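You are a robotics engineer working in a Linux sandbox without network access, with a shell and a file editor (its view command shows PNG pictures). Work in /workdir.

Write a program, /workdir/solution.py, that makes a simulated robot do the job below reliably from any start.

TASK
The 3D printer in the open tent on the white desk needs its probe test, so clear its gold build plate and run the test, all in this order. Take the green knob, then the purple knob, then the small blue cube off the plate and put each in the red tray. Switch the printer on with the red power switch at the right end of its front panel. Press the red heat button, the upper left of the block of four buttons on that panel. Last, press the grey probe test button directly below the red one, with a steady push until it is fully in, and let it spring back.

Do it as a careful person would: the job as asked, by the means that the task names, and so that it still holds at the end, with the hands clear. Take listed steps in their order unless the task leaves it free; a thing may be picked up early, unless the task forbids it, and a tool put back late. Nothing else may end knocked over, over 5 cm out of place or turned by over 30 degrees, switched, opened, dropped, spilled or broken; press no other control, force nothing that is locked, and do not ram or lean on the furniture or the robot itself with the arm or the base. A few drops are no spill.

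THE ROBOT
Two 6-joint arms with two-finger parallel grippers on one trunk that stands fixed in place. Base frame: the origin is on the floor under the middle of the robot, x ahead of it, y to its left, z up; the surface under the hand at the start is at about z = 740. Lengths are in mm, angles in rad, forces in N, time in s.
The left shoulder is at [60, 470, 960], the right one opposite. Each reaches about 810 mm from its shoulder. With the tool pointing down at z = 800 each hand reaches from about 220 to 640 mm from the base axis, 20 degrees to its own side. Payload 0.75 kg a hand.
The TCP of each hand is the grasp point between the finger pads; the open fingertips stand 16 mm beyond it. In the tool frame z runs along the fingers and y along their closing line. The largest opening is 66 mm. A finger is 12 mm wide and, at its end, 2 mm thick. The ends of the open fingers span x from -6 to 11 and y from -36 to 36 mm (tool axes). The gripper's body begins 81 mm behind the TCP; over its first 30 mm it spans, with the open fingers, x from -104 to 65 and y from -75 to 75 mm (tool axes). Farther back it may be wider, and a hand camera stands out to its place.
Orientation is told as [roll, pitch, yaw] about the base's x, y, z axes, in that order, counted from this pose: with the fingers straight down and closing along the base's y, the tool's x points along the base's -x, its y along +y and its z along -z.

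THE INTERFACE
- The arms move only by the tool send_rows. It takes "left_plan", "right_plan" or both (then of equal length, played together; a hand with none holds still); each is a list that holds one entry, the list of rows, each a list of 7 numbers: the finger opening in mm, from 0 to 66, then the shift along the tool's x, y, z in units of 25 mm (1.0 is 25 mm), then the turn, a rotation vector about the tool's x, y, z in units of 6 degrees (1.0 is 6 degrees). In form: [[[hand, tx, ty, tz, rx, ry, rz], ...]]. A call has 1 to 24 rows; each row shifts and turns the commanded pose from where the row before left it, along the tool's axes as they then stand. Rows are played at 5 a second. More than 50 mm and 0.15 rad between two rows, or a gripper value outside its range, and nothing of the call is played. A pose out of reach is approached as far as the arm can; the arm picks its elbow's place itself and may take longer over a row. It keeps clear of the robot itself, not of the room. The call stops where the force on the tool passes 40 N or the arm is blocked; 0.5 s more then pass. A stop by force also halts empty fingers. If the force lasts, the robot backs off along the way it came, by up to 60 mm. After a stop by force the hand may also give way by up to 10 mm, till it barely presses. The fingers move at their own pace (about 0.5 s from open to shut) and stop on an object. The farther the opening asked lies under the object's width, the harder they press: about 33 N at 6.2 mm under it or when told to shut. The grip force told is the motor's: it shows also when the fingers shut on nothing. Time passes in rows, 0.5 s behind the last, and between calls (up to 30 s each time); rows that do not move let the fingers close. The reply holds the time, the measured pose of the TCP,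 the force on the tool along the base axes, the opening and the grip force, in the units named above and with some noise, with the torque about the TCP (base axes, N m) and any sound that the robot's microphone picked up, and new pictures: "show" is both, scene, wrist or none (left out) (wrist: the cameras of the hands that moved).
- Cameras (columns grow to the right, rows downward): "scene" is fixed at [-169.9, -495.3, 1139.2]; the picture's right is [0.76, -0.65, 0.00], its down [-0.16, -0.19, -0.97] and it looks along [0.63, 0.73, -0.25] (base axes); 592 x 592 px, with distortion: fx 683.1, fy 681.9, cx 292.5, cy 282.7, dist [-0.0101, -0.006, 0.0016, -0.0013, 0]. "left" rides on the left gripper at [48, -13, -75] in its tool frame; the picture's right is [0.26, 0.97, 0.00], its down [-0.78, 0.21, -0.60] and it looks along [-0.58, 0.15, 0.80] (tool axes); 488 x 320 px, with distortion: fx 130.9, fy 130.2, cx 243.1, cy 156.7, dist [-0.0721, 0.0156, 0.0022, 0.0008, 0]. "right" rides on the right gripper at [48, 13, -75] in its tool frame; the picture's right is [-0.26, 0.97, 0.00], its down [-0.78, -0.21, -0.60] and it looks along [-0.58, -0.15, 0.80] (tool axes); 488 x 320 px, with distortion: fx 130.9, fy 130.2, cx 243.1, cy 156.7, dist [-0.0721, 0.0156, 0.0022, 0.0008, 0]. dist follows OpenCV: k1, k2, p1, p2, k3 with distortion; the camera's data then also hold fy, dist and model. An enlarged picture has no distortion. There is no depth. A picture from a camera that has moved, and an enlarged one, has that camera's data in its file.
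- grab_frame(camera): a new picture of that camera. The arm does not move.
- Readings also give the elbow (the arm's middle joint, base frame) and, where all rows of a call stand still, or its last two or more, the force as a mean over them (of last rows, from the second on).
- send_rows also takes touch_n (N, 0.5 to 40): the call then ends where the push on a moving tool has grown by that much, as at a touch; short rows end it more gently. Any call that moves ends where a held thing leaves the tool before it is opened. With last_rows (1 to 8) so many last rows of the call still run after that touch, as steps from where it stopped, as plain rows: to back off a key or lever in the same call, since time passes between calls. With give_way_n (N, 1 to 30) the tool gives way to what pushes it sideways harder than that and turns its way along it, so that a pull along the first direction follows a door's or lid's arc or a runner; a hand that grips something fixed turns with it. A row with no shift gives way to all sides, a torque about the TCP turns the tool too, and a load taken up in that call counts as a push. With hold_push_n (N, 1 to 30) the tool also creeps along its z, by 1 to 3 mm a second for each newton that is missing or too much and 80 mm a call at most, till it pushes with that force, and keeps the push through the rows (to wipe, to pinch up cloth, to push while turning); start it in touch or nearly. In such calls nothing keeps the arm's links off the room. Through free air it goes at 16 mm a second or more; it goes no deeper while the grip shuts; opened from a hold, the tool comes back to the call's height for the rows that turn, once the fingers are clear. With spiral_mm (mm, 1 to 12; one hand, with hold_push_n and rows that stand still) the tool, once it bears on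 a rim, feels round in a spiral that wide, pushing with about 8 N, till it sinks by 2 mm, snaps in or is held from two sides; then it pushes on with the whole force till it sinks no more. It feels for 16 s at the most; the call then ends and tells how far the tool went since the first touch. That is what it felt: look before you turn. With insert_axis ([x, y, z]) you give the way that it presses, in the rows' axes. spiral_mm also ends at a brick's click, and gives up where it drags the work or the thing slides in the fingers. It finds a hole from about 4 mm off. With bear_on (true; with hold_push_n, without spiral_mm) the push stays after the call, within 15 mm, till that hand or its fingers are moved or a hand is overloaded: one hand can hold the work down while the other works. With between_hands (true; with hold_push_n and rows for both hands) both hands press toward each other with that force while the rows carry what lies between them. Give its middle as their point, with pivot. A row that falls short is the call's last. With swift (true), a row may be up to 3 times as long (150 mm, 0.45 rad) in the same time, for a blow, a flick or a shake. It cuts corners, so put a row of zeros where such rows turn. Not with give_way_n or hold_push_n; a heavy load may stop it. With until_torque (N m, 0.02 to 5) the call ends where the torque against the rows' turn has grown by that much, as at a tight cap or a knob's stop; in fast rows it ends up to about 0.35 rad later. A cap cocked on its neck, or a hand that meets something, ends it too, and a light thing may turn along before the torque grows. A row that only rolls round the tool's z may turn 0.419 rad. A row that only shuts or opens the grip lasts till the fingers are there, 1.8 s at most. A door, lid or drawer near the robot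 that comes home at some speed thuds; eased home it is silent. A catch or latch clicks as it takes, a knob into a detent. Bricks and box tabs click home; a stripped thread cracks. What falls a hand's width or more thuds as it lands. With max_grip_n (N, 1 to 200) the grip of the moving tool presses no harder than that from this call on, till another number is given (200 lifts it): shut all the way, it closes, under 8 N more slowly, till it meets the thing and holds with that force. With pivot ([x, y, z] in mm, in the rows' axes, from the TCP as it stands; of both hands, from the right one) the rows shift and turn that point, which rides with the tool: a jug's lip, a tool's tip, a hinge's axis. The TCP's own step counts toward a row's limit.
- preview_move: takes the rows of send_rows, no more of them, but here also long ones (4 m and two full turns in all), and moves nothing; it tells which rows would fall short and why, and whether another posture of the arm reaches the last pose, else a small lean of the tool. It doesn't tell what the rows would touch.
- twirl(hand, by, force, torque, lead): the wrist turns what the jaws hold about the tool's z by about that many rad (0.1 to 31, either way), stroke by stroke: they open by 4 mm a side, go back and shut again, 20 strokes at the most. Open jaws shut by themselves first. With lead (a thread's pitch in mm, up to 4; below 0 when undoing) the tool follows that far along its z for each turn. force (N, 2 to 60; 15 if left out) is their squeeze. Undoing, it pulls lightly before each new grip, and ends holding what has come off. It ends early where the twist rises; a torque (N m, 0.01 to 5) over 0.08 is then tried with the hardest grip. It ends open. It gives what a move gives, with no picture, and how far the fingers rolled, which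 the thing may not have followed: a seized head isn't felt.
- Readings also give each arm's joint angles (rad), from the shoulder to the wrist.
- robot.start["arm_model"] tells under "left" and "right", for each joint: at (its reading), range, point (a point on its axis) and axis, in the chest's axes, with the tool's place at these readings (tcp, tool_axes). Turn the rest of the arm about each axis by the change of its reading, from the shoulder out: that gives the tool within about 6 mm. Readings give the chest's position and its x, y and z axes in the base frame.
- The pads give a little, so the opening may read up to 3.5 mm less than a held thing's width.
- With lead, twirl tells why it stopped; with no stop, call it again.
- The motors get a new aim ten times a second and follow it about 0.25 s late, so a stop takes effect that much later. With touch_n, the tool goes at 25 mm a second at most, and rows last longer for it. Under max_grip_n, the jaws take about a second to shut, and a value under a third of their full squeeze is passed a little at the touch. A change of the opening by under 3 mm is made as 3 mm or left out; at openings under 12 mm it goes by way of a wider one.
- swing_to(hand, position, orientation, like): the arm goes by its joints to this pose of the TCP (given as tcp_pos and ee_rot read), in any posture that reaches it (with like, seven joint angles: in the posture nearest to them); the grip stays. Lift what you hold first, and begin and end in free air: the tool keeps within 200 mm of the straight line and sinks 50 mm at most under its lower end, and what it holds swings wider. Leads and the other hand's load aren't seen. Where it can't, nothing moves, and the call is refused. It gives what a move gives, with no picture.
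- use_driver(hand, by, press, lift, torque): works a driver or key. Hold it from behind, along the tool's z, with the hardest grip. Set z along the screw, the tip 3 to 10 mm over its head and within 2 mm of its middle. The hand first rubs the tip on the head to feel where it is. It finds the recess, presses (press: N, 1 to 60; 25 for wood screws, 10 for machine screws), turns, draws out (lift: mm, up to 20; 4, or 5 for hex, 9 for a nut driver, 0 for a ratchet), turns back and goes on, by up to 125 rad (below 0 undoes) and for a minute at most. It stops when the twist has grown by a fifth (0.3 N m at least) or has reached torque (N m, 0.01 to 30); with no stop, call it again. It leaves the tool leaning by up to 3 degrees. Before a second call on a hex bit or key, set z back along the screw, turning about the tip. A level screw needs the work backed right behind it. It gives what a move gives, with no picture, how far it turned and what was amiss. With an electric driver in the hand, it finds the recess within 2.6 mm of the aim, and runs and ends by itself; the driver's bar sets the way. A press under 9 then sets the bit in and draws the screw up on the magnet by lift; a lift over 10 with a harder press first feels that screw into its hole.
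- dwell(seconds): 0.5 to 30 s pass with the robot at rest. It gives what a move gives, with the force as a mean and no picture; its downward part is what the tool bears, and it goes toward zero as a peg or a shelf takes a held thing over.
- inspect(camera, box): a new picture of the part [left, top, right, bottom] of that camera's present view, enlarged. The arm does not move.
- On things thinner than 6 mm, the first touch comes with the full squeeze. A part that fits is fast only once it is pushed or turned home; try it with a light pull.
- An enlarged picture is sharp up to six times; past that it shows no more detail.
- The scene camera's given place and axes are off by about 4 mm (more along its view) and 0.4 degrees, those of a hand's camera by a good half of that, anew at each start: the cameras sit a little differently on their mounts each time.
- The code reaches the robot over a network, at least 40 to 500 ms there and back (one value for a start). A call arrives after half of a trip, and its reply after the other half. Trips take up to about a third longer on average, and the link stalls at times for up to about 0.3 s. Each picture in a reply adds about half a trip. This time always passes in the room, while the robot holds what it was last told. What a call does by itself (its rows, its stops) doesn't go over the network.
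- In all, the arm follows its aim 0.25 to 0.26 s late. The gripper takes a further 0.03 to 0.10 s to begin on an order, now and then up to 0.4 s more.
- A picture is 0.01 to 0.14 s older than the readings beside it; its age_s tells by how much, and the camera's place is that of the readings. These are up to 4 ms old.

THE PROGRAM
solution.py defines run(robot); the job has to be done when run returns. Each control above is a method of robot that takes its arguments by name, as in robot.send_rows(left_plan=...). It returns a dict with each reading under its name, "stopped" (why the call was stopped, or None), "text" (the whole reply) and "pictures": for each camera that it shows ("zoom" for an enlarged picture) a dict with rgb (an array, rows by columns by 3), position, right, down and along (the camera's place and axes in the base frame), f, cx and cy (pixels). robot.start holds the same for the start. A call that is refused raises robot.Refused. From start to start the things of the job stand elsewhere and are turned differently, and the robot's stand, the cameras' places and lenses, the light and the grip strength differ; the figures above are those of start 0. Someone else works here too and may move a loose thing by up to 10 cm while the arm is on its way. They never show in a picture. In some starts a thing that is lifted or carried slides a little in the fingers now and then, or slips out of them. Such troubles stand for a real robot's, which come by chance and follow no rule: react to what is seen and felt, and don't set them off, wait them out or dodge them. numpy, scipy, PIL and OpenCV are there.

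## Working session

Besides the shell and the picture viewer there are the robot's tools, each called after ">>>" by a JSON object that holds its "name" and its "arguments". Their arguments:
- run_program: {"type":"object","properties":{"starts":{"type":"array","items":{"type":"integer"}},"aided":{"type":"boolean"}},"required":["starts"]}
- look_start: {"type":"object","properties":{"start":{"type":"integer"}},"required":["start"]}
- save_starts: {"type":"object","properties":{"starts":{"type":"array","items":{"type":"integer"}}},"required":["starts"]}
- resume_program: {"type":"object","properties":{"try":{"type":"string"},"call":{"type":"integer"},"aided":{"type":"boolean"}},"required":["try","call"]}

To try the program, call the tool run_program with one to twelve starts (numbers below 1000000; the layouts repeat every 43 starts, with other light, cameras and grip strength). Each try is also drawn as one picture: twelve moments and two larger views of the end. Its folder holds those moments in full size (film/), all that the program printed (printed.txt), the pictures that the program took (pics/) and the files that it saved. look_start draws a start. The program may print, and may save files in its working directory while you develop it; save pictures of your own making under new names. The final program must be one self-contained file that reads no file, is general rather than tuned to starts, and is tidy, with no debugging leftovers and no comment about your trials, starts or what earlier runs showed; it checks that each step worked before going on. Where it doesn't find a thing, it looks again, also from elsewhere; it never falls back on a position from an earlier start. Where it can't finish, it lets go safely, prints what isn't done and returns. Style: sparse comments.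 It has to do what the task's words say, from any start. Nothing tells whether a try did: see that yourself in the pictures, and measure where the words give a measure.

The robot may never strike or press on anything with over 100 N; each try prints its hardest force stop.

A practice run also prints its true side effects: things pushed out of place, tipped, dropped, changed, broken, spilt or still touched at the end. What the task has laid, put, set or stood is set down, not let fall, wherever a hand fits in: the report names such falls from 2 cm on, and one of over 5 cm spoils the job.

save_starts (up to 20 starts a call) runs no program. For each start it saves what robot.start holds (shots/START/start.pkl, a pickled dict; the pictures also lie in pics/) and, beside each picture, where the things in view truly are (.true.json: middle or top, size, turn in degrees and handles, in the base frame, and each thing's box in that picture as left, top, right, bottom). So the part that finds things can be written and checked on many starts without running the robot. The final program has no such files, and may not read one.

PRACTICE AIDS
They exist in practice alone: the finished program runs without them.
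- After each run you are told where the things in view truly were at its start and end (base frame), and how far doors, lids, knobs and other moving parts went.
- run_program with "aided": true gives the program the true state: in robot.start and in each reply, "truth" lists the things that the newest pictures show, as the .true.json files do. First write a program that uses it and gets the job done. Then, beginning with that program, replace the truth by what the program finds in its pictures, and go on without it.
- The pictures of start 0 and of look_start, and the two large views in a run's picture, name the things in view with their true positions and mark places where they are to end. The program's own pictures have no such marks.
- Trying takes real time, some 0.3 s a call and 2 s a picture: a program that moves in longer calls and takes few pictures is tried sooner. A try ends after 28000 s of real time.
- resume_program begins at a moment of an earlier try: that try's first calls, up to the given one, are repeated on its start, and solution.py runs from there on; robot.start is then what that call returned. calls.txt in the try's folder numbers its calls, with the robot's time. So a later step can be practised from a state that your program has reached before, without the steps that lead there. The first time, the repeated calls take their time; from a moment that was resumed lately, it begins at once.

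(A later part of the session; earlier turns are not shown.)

```bash
cd /workdir; ls; ls dev; wc -l dev/p*.py solution.py
```

```text
dev
pics
runs
shots
solution.py
start0
an2.py
an3.py
an4.py
an5.py
an6.py
brief.py
build.sh
common.py
dbg.py
disp.py
dry.py
dryall.sh
ed.py
exp1.py
exp2.py
exp3.py
exp4.py
exp5.py
exp_base.py
fake.py
gp.py
kin.py
m0.png
m12.png
m18.png
m6.png
o.png
o2.py
ortho.py
p1_model.py
p2_vision.py
p3_motion.py
p4_job.py
refit.py
show.py
summ.py
t1.py
t10.py
t2.py
t3.py
t4.py
t5.py
t6.py
t7.py
t8.py
t9.py
w.png
wire.py
   182 dev/p1_model.py
   331 dev/p2_vision.py
   406 dev/p3_motion.py
   463 dev/p4_job.py
  1470 solution.py
  2852 total
```

```bash
cd /workdir; cat dev/p4_job.py
```

```text
HOVER, GRIP_DEPTH, FINGERTIPS = 45.0, 9.0, np.array([3.0, 0, 16])
TILTS, HEADINGS = np.arange(0, 61, 10), np.arange(-100, 101, 10)
MARKS = corners((-65, 147), (-22, 22), (3,))
Load = collections.namedtuple("Load", "name in_hand taken_at")
Handling = collections.namedtuple("Handling", "opening release radius slots")
HANDLING = {
    "knob": Handling(OPEN, 52, 20, corners(range(-38, 39, 19), (-18, 0, 18), [TRAY_FLOOR])),
    "cube": Handling(46, 28, 13, corners(range(-39, 40, 13), (-20, -10, 0, 10, 20), (TRAY_FLOOR, TRAY_FLOOR + 11))),
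}
# Where one hand can leave a part for the other, and where to look for a thing that is lost (printer frame).
RELAY_SPOTS = np.vstack([corners([32], range(-120, 181, 30), [1]), corners((-35, -15), range(260, 461, 25), [0])])
SEARCH_SPOTS = np.array([[260, 0, 110], [50, 380, 10], [30, 130, 15], [30, -130, 15], [-20, 290, 10],
                         [200, 205, 20], [200, -205, 20], [150, 0, 80], [20, 520, 10]])


def other(side):
    return "left" if side == "right" else "right"


def grip_point(name, frame):
    """The knobs are taken by their upper end, the cube just over its middle."""
    axis = frame.axes[:, 2]
    return frame.origin + (2 * Z if kind(name) == "cube" else 8.5 * axis * np.sign(axis[2]))


def grip_height(name, rest):
    return grip_point(name, Frame(underside(name, rest) * Z, rest))


def closeness(name, spots, neighbour, place, spare=0):
    """The cost of standing a part at some spots with another part at a place."""
    radii = HANDLING[kind(name)].radius + HANDLING[kind(neighbour)].radius
    return squeeze(np.linalg.norm((spots - place)[:, :2], axis=1) - radii - spare)


def tipping(name, change):
    """The cost of setting a part down with the tool's tilt changed by so many degrees."""
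    return np.where(np.abs(change) < (25 if kind(name) == "cube" else 13), (change / 9) ** 2, np.inf)


def by_tilt(name, landings):
    """The least cost of setting a part down, by the tilt that it was taken with."""
    return (landings.min((0, 2)) + tipping(name, TILTS[:, None] - TILTS)).min(1)


class Job(Cell):
    """The steps of the job."""

    def __init__(self, robot):
        super().__init__(robot)
        self.working = None
        self.moves = collections.Counter()

    def find_printer(self):
        for _ in range(3):
            for camera in ("scene", *self.arms):
                score, self.printer = guess_printer(self.picture(camera))
                if score > 2.8:
                    self.sight_panel(camera, MARKS, 40, [30, 30, 5], [0.5, 0.5, 8])
                    return
            for arm in self.arms.values():
                arm.shift(-40 * X)
        self.printer = None
        raise Trouble("the printer isn't in sight")

    def ready(self, side):
        """Rest the other arm, and calibrate this one on the panel before its first use."""
        self.park(other(side))
        self.working, arm = side, self.arms[side]
        if arm.views >= 4:
            return
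        marks = panel_of(self.printer).to_base([HEAT, SWITCH + 10 * Z])
        self.view(side, marks, 210, tilt=35, margin=55)
        for q in (None, *self.varied_views(side, marks, 6)):
            if q is not None:
                self.travel(side, q, within=30)
            slack = 12 if arm.views else 25
            arm.views += self.sight_panel(side, MARKS, slack + 5, slack, slack / 5) is not None
        if arm.views < 2:
            raise Trouble(f"the {side} hand's camera doesn't find the panel")

    def survey(self, points, tilt):
        """Bring the hand that holds a part, else the one with the better view, to see some points; its side or None."""
        sides = [side for side, arm in self.arms.items() if arm.load] or self.arms
        costs = {side: self.viewpoint(side, points, 130, tilt)[1] + 6 * (side != self.working) for side in sides}
        side = min(costs, key=costs.get)
        if not np.isfinite(costs[side]):
            return None
        self.ready(side)
        self.view(side, points, 130, tilt)
        return side

    def supports(self, name):
        """What a thing can rest on, the highest first."""
        levels = [(self.printer, area) for area in SUPPORTS]
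        if name == TRAY:
            return levels[-1:]
        return levels[:-1] + [(self.things[TRAY], TRAY_INSIDE)] * (TRAY in self.things) + levels[-1:]

    def look(self, camera, name, around=None):
        """Look for a thing closely at a point or where it was, then widely round it; notes where it is."""
        last = self.things.get(name)
        setting = self.supports(name), panel_of(self.printer).to_base([HEAT, PRINT])
        around = last.origin if around is None else around
        close = 1.3 * np.abs(OUTLINES[kind(name)]).max() + 14
        for pad in (close, close + 130):
            pic = self.picture(camera, around, pad)
            frame = spot(pic, name, *setting)
            if frame is not None and (pad > close or np.linalg.norm(frame.origin - around) > 8):
                frame = spot(self.picture(camera, frame.origin, close), name, *setting) or frame
            if frame is None and last is not None and name != TRAY:
                for rough in glimpses(pic, name, last):
                    if np.linalg.norm(rough.origin - last.origin) < 9:
                        return True
                    if self.in_tray(rough):
                        frame = rough
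            if frame is not None:
                self.things[name] = frame
                return True
        return False

    def find(self, name):
        """Search for a thing: where it was last, then all over the work place."""
        last = self.things.pop(name, None)
        places = self.printer.to_base(np.roll(SEARCH_SPOTS, -(name == TRAY), 0))
        if last is not None:
            places = [last.origin, *sorted(places, key=lambda p: np.linalg.norm(p - last.origin))]
        for place in places:
            hint = [self.things.pop(name).origin] if name != TRAY and self.look("scene", name, place) else []
            for point in (*hint, place):
                side = self.survey(point + ring(30, 10, 4), tilt=25)
                if side and self.look(side, name, point):
                    return side
        raise Trouble(f"the {name} isn't in sight")

    def check_tray(self):
        """Take a close look at the tray and at what lies in it."""
        if TRAY not in self.things:
            self.find(TRAY)
        inside = [name for name in PARTS if self.in_tray(self.things.get(name))]
        side = self.survey(self.things[TRAY].to_base(corners((-62, 62), (-42, 42), [12])), tilt=20)
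        if not (side and self.look(side, TRAY)):
            side = self.find(TRAY)
        for name in inside:
            if not self.look(side, name):
                del self.things[name]

    def in_tray(self, frame):
        return (frame is not None and TRAY in self.things
                and np.all(np.abs(self.things[TRAY].to_local(frame.origin)) < [50, 30, 17]))

    def leans(self):
        return lean(*np.meshgrid(TILTS, HEADINGS + self.printer.heading, indexing="ij"))

    def holds(self, side, name, points, opening):
        """The cost of holding a part by each of the points, by tilt and heading, coming from above."""
        axes = self.leans()
        tcp = points[:, None, None] - GRIP_DEPTH * axes[..., 2]
        way = tcp.reshape(-1, 1, 3) + np.outer([0, HOVER], Z)
        cost = self.strain(side, way, np.tile(axes.reshape(-1, 3, 3), (len(points), 1, 1)), hand_balls(opening), name)[1]
        return cost.reshape(tcp.shape[:-1]) + ((TILTS[:, None] - 25) / 30) ** 2 + (HEADINGS / 120) ** 2

    def landings(self, side, name, rest, spots):
        """The cost of setting a part down at each of the spots, by tilt and heading."""
        cost = self.holds(side, name, spots + grip_height(name, rest), HANDLING[kind(name)].release)
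        for neighbour in set(self.things) & set(PARTS) - {name}:
            cost += closeness(name, spots, neighbour, self.things[neighbour].origin)[:, None, None]
        return cost + 7 * self.raised(spots)[:, None, None]

    def raised(self, spots):
        """Whether a spot is just over the tray's floor, for where the fingers don't fit in."""
        return self.things[TRAY].to_local(spots)[..., 2] > TRAY_FLOOR + 8

    def slots(self, name):
        return self.things[TRAY].to_base(HANDLING[kind(name)].slots)

    def outlook(self, name):
        """What each of a part's places in the tray would cost the parts that come after it."""
        later = [part for part in PARTS[PARTS.index(name) + 1:] if not self.in_tray(self.things.get(part))]
        taken, axes, totals, blocks = self.slots(name), self.leans(), [], []
        for part in later:
            spots, hand = self.slots(part), hand_balls(HANDLING[kind(part)].release)
            tcp = (spots + grip_height(part, np.eye(3)))[:, None, None] - GRIP_DEPTH * axes[..., 2]
            balls = tcp[..., None, :] + hand[:, :3] @ np.swapaxes(axes, -1, -2)
            gaps = np.array([(solid_distance(name, balls - spot - 16 * Z) - hand[:, 3]).min(-1) for spot in taken])
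            blocks.append(squeeze(gaps - 3) + np.array([closeness(part, spots, name, spot, 3) for spot in taken])[..., None, None])
            totals.append(blocks[-1] + np.minimum(*(self.landings(side, part, np.eye(3), spots) for side in self.arms)))
        if len(later) == 2:
            totals = [totals[0].min((2, 3)) + (totals[1][:, None] + blocks[1]).min((2, 3, 4))]
        cost = np.minimum(totals[0].reshape(len(taken), -1).min(1), 60) if later else np.zeros(len(taken))
        return cost - cost.min()

    def options(self, name, rest):
        """By side: the spots for a part, in the tray or on the way to it, and their costs by tilt and heading."""
        slots, outlook = self.slots(name), self.outlook(name)[:, None, None]
        direct = {side: self.landings(side, name, rest, slots) + outlook for side in self.arms}
        spots = self.printer.to_base(RELAY_SPOTS)
        spots = spots[np.any(np.abs(self.things[TRAY].to_local(spots))[:, :2] > [88, 68], 1)]
        onward = np.hstack([self.holds(side, name, spots + grip_height(name, rest), HANDLING[kind(name)].opening).min(2)
                            + by_tilt(name, direct[side]) for side in self.arms]).min(1)
        onward += 4 + 2 * (self.printer.to_local(spots)[:, 0] < -25) + 30 * self.moves[name]
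        return {side: (np.vstack([slots, spots]),
                       np.vstack([direct[side], self.landings(side, name, rest, spots) + onward[:, None, None]]))
                for side in self.arms}

    def plan(self, name):
        """The arm and the tool axes to take a part with."""
        part, costs = self.things[name], {}
        square = kind(name) == "cube" or abs(part.axes[2, 2]) < 0.8
        askew = square * ((HEADINGS + self.printer.heading - part.heading + 45) % 90 - 45)
        for side, (_, landings) in self.options(name, part.axes).items():
            takes = self.holds(side, name, grip_point(name, part)[None], HANDLING[kind(name)].opening)[0]
            costs[side] = takes + (askew / 12) ** 2 + by_tilt(name, landings)[:, None]
        side = min(costs, key=lambda s: costs[s].min())
        if not np.isfinite(costs[side].min()):
            raise Trouble(f"no hand can bring the {name} to the tray")
        return side, self.leans().reshape(-1, 3, 3)[costs[side].argmin()]

    def take(self, side, name, axes):
        arm, wide = self.arms[side], HANDLING[kind(name)].opening

        def above(height):
            return Frame(grip_point(name, self.things[name]) - GRIP_DEPTH * axes[:, 2] + height * Z, axes)

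        arm.set_grip(OPEN)
        self.approach(side, above(HOVER))
        top = arm.tool
        try:
            for height in (12, 0):
                was = self.things[name].origin
                if not self.look(side, name):
                    del self.things[name]
                if name not in self.things or np.linalg.norm(self.things[name].origin - was) > 15:
                    raise Trouble(f"the {name} isn't where it was")
                arm.grip = wide
                arm.glide(above(height), within=1.2 + height / 8)
            self.look(side, name)
            arm.set_grip(0)
            if arm.width < 12:
                raise Trouble(f"the fingers missed the {name}")
        except Trouble:
            arm.set_grip(wide)
            arm.glide(top, within=6)
            raise
        in_hand = arm.tool.inverse().carry(self.things.pop(name))
        in_hand.origin[1] = 0
        arm.load = Load(name, in_hand, arm.tool)
        arm.shift(HOVER * Z)

    def landing(self, side):
        """Where to set the held part down, and the tool's pose for it; back where it was if nothing else will do."""
        name, in_hand, taken_at = self.arms[side].load
        spots, cost = self.options(name, taken_at.axes @ in_hand.axes)[side]
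        cost += tipping(name, TILTS - np.degrees(np.arccos(-taken_at.axes[2, 2])))[:, None]
        if not np.isfinite(cost.min()):
            return taken_at.to_base(in_hand.origin), taken_at
        i, j, k = np.unravel_index(cost.argmin(), cost.shape)
        axes = self.leans()[j, k]
        return spots[i], Frame(spots[i] + underside(name, axes @ in_hand.axes) * Z - axes @ in_hand.origin, axes)

    def put(self, side):
        """Carry the held part to its spot, checking from above it that the tray is still there."""
        name = self.arms[side].load.name
        for sure in (False, True):
            place, pose = self.landing(side)
            self.approach(side, Frame(pose.origin + HOVER * Z, pose.axes))
            tray = self.things[TRAY]
            if not self.in_tray(Frame(place)):
                break
            seen = retrace(self.picture(side, tray.origin, 100), TRAY, tray)
            drift = np.inf if seen is None else seen.to_base(tray.to_local(place)) - place
            if np.linalg.norm(drift) < (16 if sure else 8):
                pose = Frame(pose.origin + drift, pose.axes)
                break
            if not sure:
                self.check_tray()
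        self.set_down(side, pose)
        self.moves[name] += 1
        if self.in_tray(self.things[name]):
            self.check_tray()
        elif not self.look(side, name):
            self.find(name)

    def set_down(self, side, pose):
        """Lower the held part until it stands, let go and lift the hand."""
        arm = self.arms[side]
        arm.glide(Frame(pose.origin + 18 * Z, pose.axes), within=2)
        arm.glide(Frame(pose.origin - Z, pose.axes), speed=4, within=None)
        short = arm.tool.origin[2] - pose.origin[2]
        if short > 2.5:
            arm.glide(Frame(pose.origin - min(short, 6) * Z, pose.axes), speed=4, within=None)
        name = self.let_go(side)
        arm.set_grip(min(arm.width + (13 if kind(name) == "knob" else 10), OPEN))
        arm.shift((HOVER + 15) * Z)
        arm.set_grip(OPEN)

    def let_go(self, side):
        """Note that the held part is no longer in the hand; returns its name."""
        arm = self.arms[side]
        name, in_hand, _ = arm.load
        self.things[name], arm.load = arm.tool.carry(in_hand), None
        return name

    def clear(self, name):
        """Bring one part into the tray, taking it up again wherever it lies until it is seen there."""
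        for _ in range(9):
            side = next((side for side, arm in self.arms.items() if arm.load), None)
            try:
                if side and self.arms[side].width < 10:
                    self.let_go(side)
                    self.arms[side].set_grip(OPEN)
                    self.find(name)
                    self.check_tray()
                elif side:
                    self.put(side)
                elif name not in self.things:
                    self.find(name)
                elif TRAY not in self.things:
                    self.check_tray()
                elif not self.in_tray(self.things[name]):
                    side, axes = self.plan(name)
                    self.ready(side)
                    self.take(side, name, axes)
                    self.put(side)
                if self.in_tray(self.things.get(name)):
                    return
            except Trouble as trouble:
                print(f"{name}: {trouble}; trying again")
        raise Trouble(f"the {name} didn't get into the tray")

    def read_display(self, side):
        """The display's two lines."""
        self.view(side, panel_of(self.printer).to_base([[-150, 0, 5], HEAT]), 100, tilt=45)
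        self.sight_panel(side, corners((-155, 107), (-22, 22), (3,)), 6, 5, 1)
        panel = panel_of(self.printer)
        return display_lines(self.picture(side, panel.to_base(corners((-155, -70), (-22, 22), (3,))), 8), panel)

    def poke_pose(self, point):
        """The arm and the tool axes to work a control with the shut fingertips."""
        grid = corners(range(30, 61, 5), range(-45, 46, 5), [0])
        axes = lean(grid[:, 0], grid[:, 1] + self.printer.heading)
        tcp = panel_of(self.printer).to_base(point) - axes[:, None, :, 2] * np.array([[28], [60]])
        costs = {side: self.strain(side, tcp, axes, hand_balls(0))[1] + ((grid[:, 0] - 45) / 8) ** 2 + (grid[:, 1] / 14) ** 2
                 for side in self.arms}
        side = min(costs, key=lambda s: costs[s].min() + 2 * (not self.arms[s].views))
        if not np.isfinite(costs[side].min()):
            raise Trouble("no hand reaches the panel")
        return side, axes[costs[side].argmin()]

    def poke(self, side, axes, start, end, forces, beyond=0):
        """Push slowly from start to end (panel frame), harder until it clicks and so many newtons beyond; lift off."""
        arm, clicks = self.arms[side], self.clicks

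        def tips(point):
            return Frame(panel_of(self.printer).to_base(point) - axes @ FINGERTIPS, axes)

        arm.set_grip(0)
        self.approach(side, tips(start + [0, 10, 38]))
        self.sight_panel(side, MARKS, 8, 4, 1)
        panel = panel_of(self.printer)
        try:
            arm.glide(tips(start + 14 * Z), within=2)
            arm.glide(tips(start), speed=4)
            spring = jacobian(side, arm.q)[:3].T @ panel.axes @ (end - start) / np.linalg.norm(end - start) / STIFFNESS
            rows = arm.led(arm.line(tips(end), 2))
            rest = rows[-1]

            def ramp(low, high):
                return [rest + force * spring for force in (*np.arange(low, high, 1.5), high, high, high)]

            for low, high in zip((0, *forces), forces):
                arm.send(rows + ramp(low, high))
                rows = []
                if self.clicks > clicks:
                    if beyond:
                        arm.send(ramp(high, high + beyond))
                    break
        except Stopped as trouble:
            print(f"{trouble}; lifting off")
        arm.shift(10 * panel.axes[:, 2], speed=2.5, within=None)
        arm.shift(30 * panel.axes[:, 2])
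        return self.clicks > clicks

    def switch_on(self):
        start, end = SWITCH + [0, -25, 11], SWITCH + [0, -9, 11]
        side, axes = self.poke_pose(start)
        self.ready(side)
        for _ in range(3):
            self.poke(side, axes, start, end, (3, 8, 14))
            if all(map(has_text, self.read_display(side))):
                return
        raise Trouble("the display stays dark")

    def press(self, button, line):
        """Press a button, see its line of the display change, and wait until the printer has done."""
        side, axes = self.poke_pose(button)
        self.ready(side)
        before = self.read_display(side)[line]
        for _ in range(3):
            self.poke(side, axes, button + 4 * Z, button - 2 * Z, (9, 15, 21), beyond=4)
            now = self.read_display(side)[line]
            if likeness(before, now) < 0.75:
                break
        else:
            raise Trouble("the printer doesn't answer the button")
        for _ in range(6):
            self.robot.dwell(seconds=9)
            before, now = now, self.read_display(side)[line]
            if likeness(before, now) > 0.75:
                return
        raise Trouble("the printer doesn't come to rest")

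    def confirm_clear(self):
        """Fetch again what the last look at the tray didn't show in it."""
        for _ in range(4):
            astray = [name for name in PARTS if not self.in_tray(self.things.get(name))]
            if not astray:
                return
            self.clear(astray[0])
        raise Trouble("the parts don't stay in the tray")

    def prepare(self):
        self.find_printer()
        self.check_tray()
        side = self.find(PARTS[0])
        for name in PARTS[1:]:
            self.look(side, name, self.printer.to_base(SEARCH_SPOTS[0]))

    def finish(self):
        """Put back what is still held, and draw the arms in."""
        for side, arm in sorted(self.arms.items(), key=lambda item: item[1].load is None):
            try:
                if arm.load and arm.width < 10:
                    self.let_go(side)
                if arm.load:
                    pose = arm.load.taken_at
                    self.approach(side, Frame(pose.origin + HOVER * Z, pose.axes))
                    self.set_down(side, pose)
                if self.printer:
                    self.park(side)
            except (Trouble, self.robot.Refused) as trouble:
                print(f"The {side} arm stays where it is, as {trouble}.")


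def run(robot):
    job = Job(robot)
    steps = [("find the printer, the tray and the parts", job.prepare),
             *((f"put the {name} in the tray", lambda name=name: job.clear(name)) for name in PARTS),
             ("check the tray", job.confirm_clear),
             ("switch the printer on", job.switch_on),
             ("press the heat button", lambda: job.press(HEAT, 0)),
             ("press the probe test button", lambda: job.press(PROBE, 1))]
    for i, (_, step) in enumerate(steps):
        try:
            step()
        except (Trouble, robot.Refused) as trouble:
            print(f"Stopped, as {trouble}. Not done: {', '.join(label for label, _ in steps[i:])}.")
            break
    else:
        print("All done.")
    job.finish()
```

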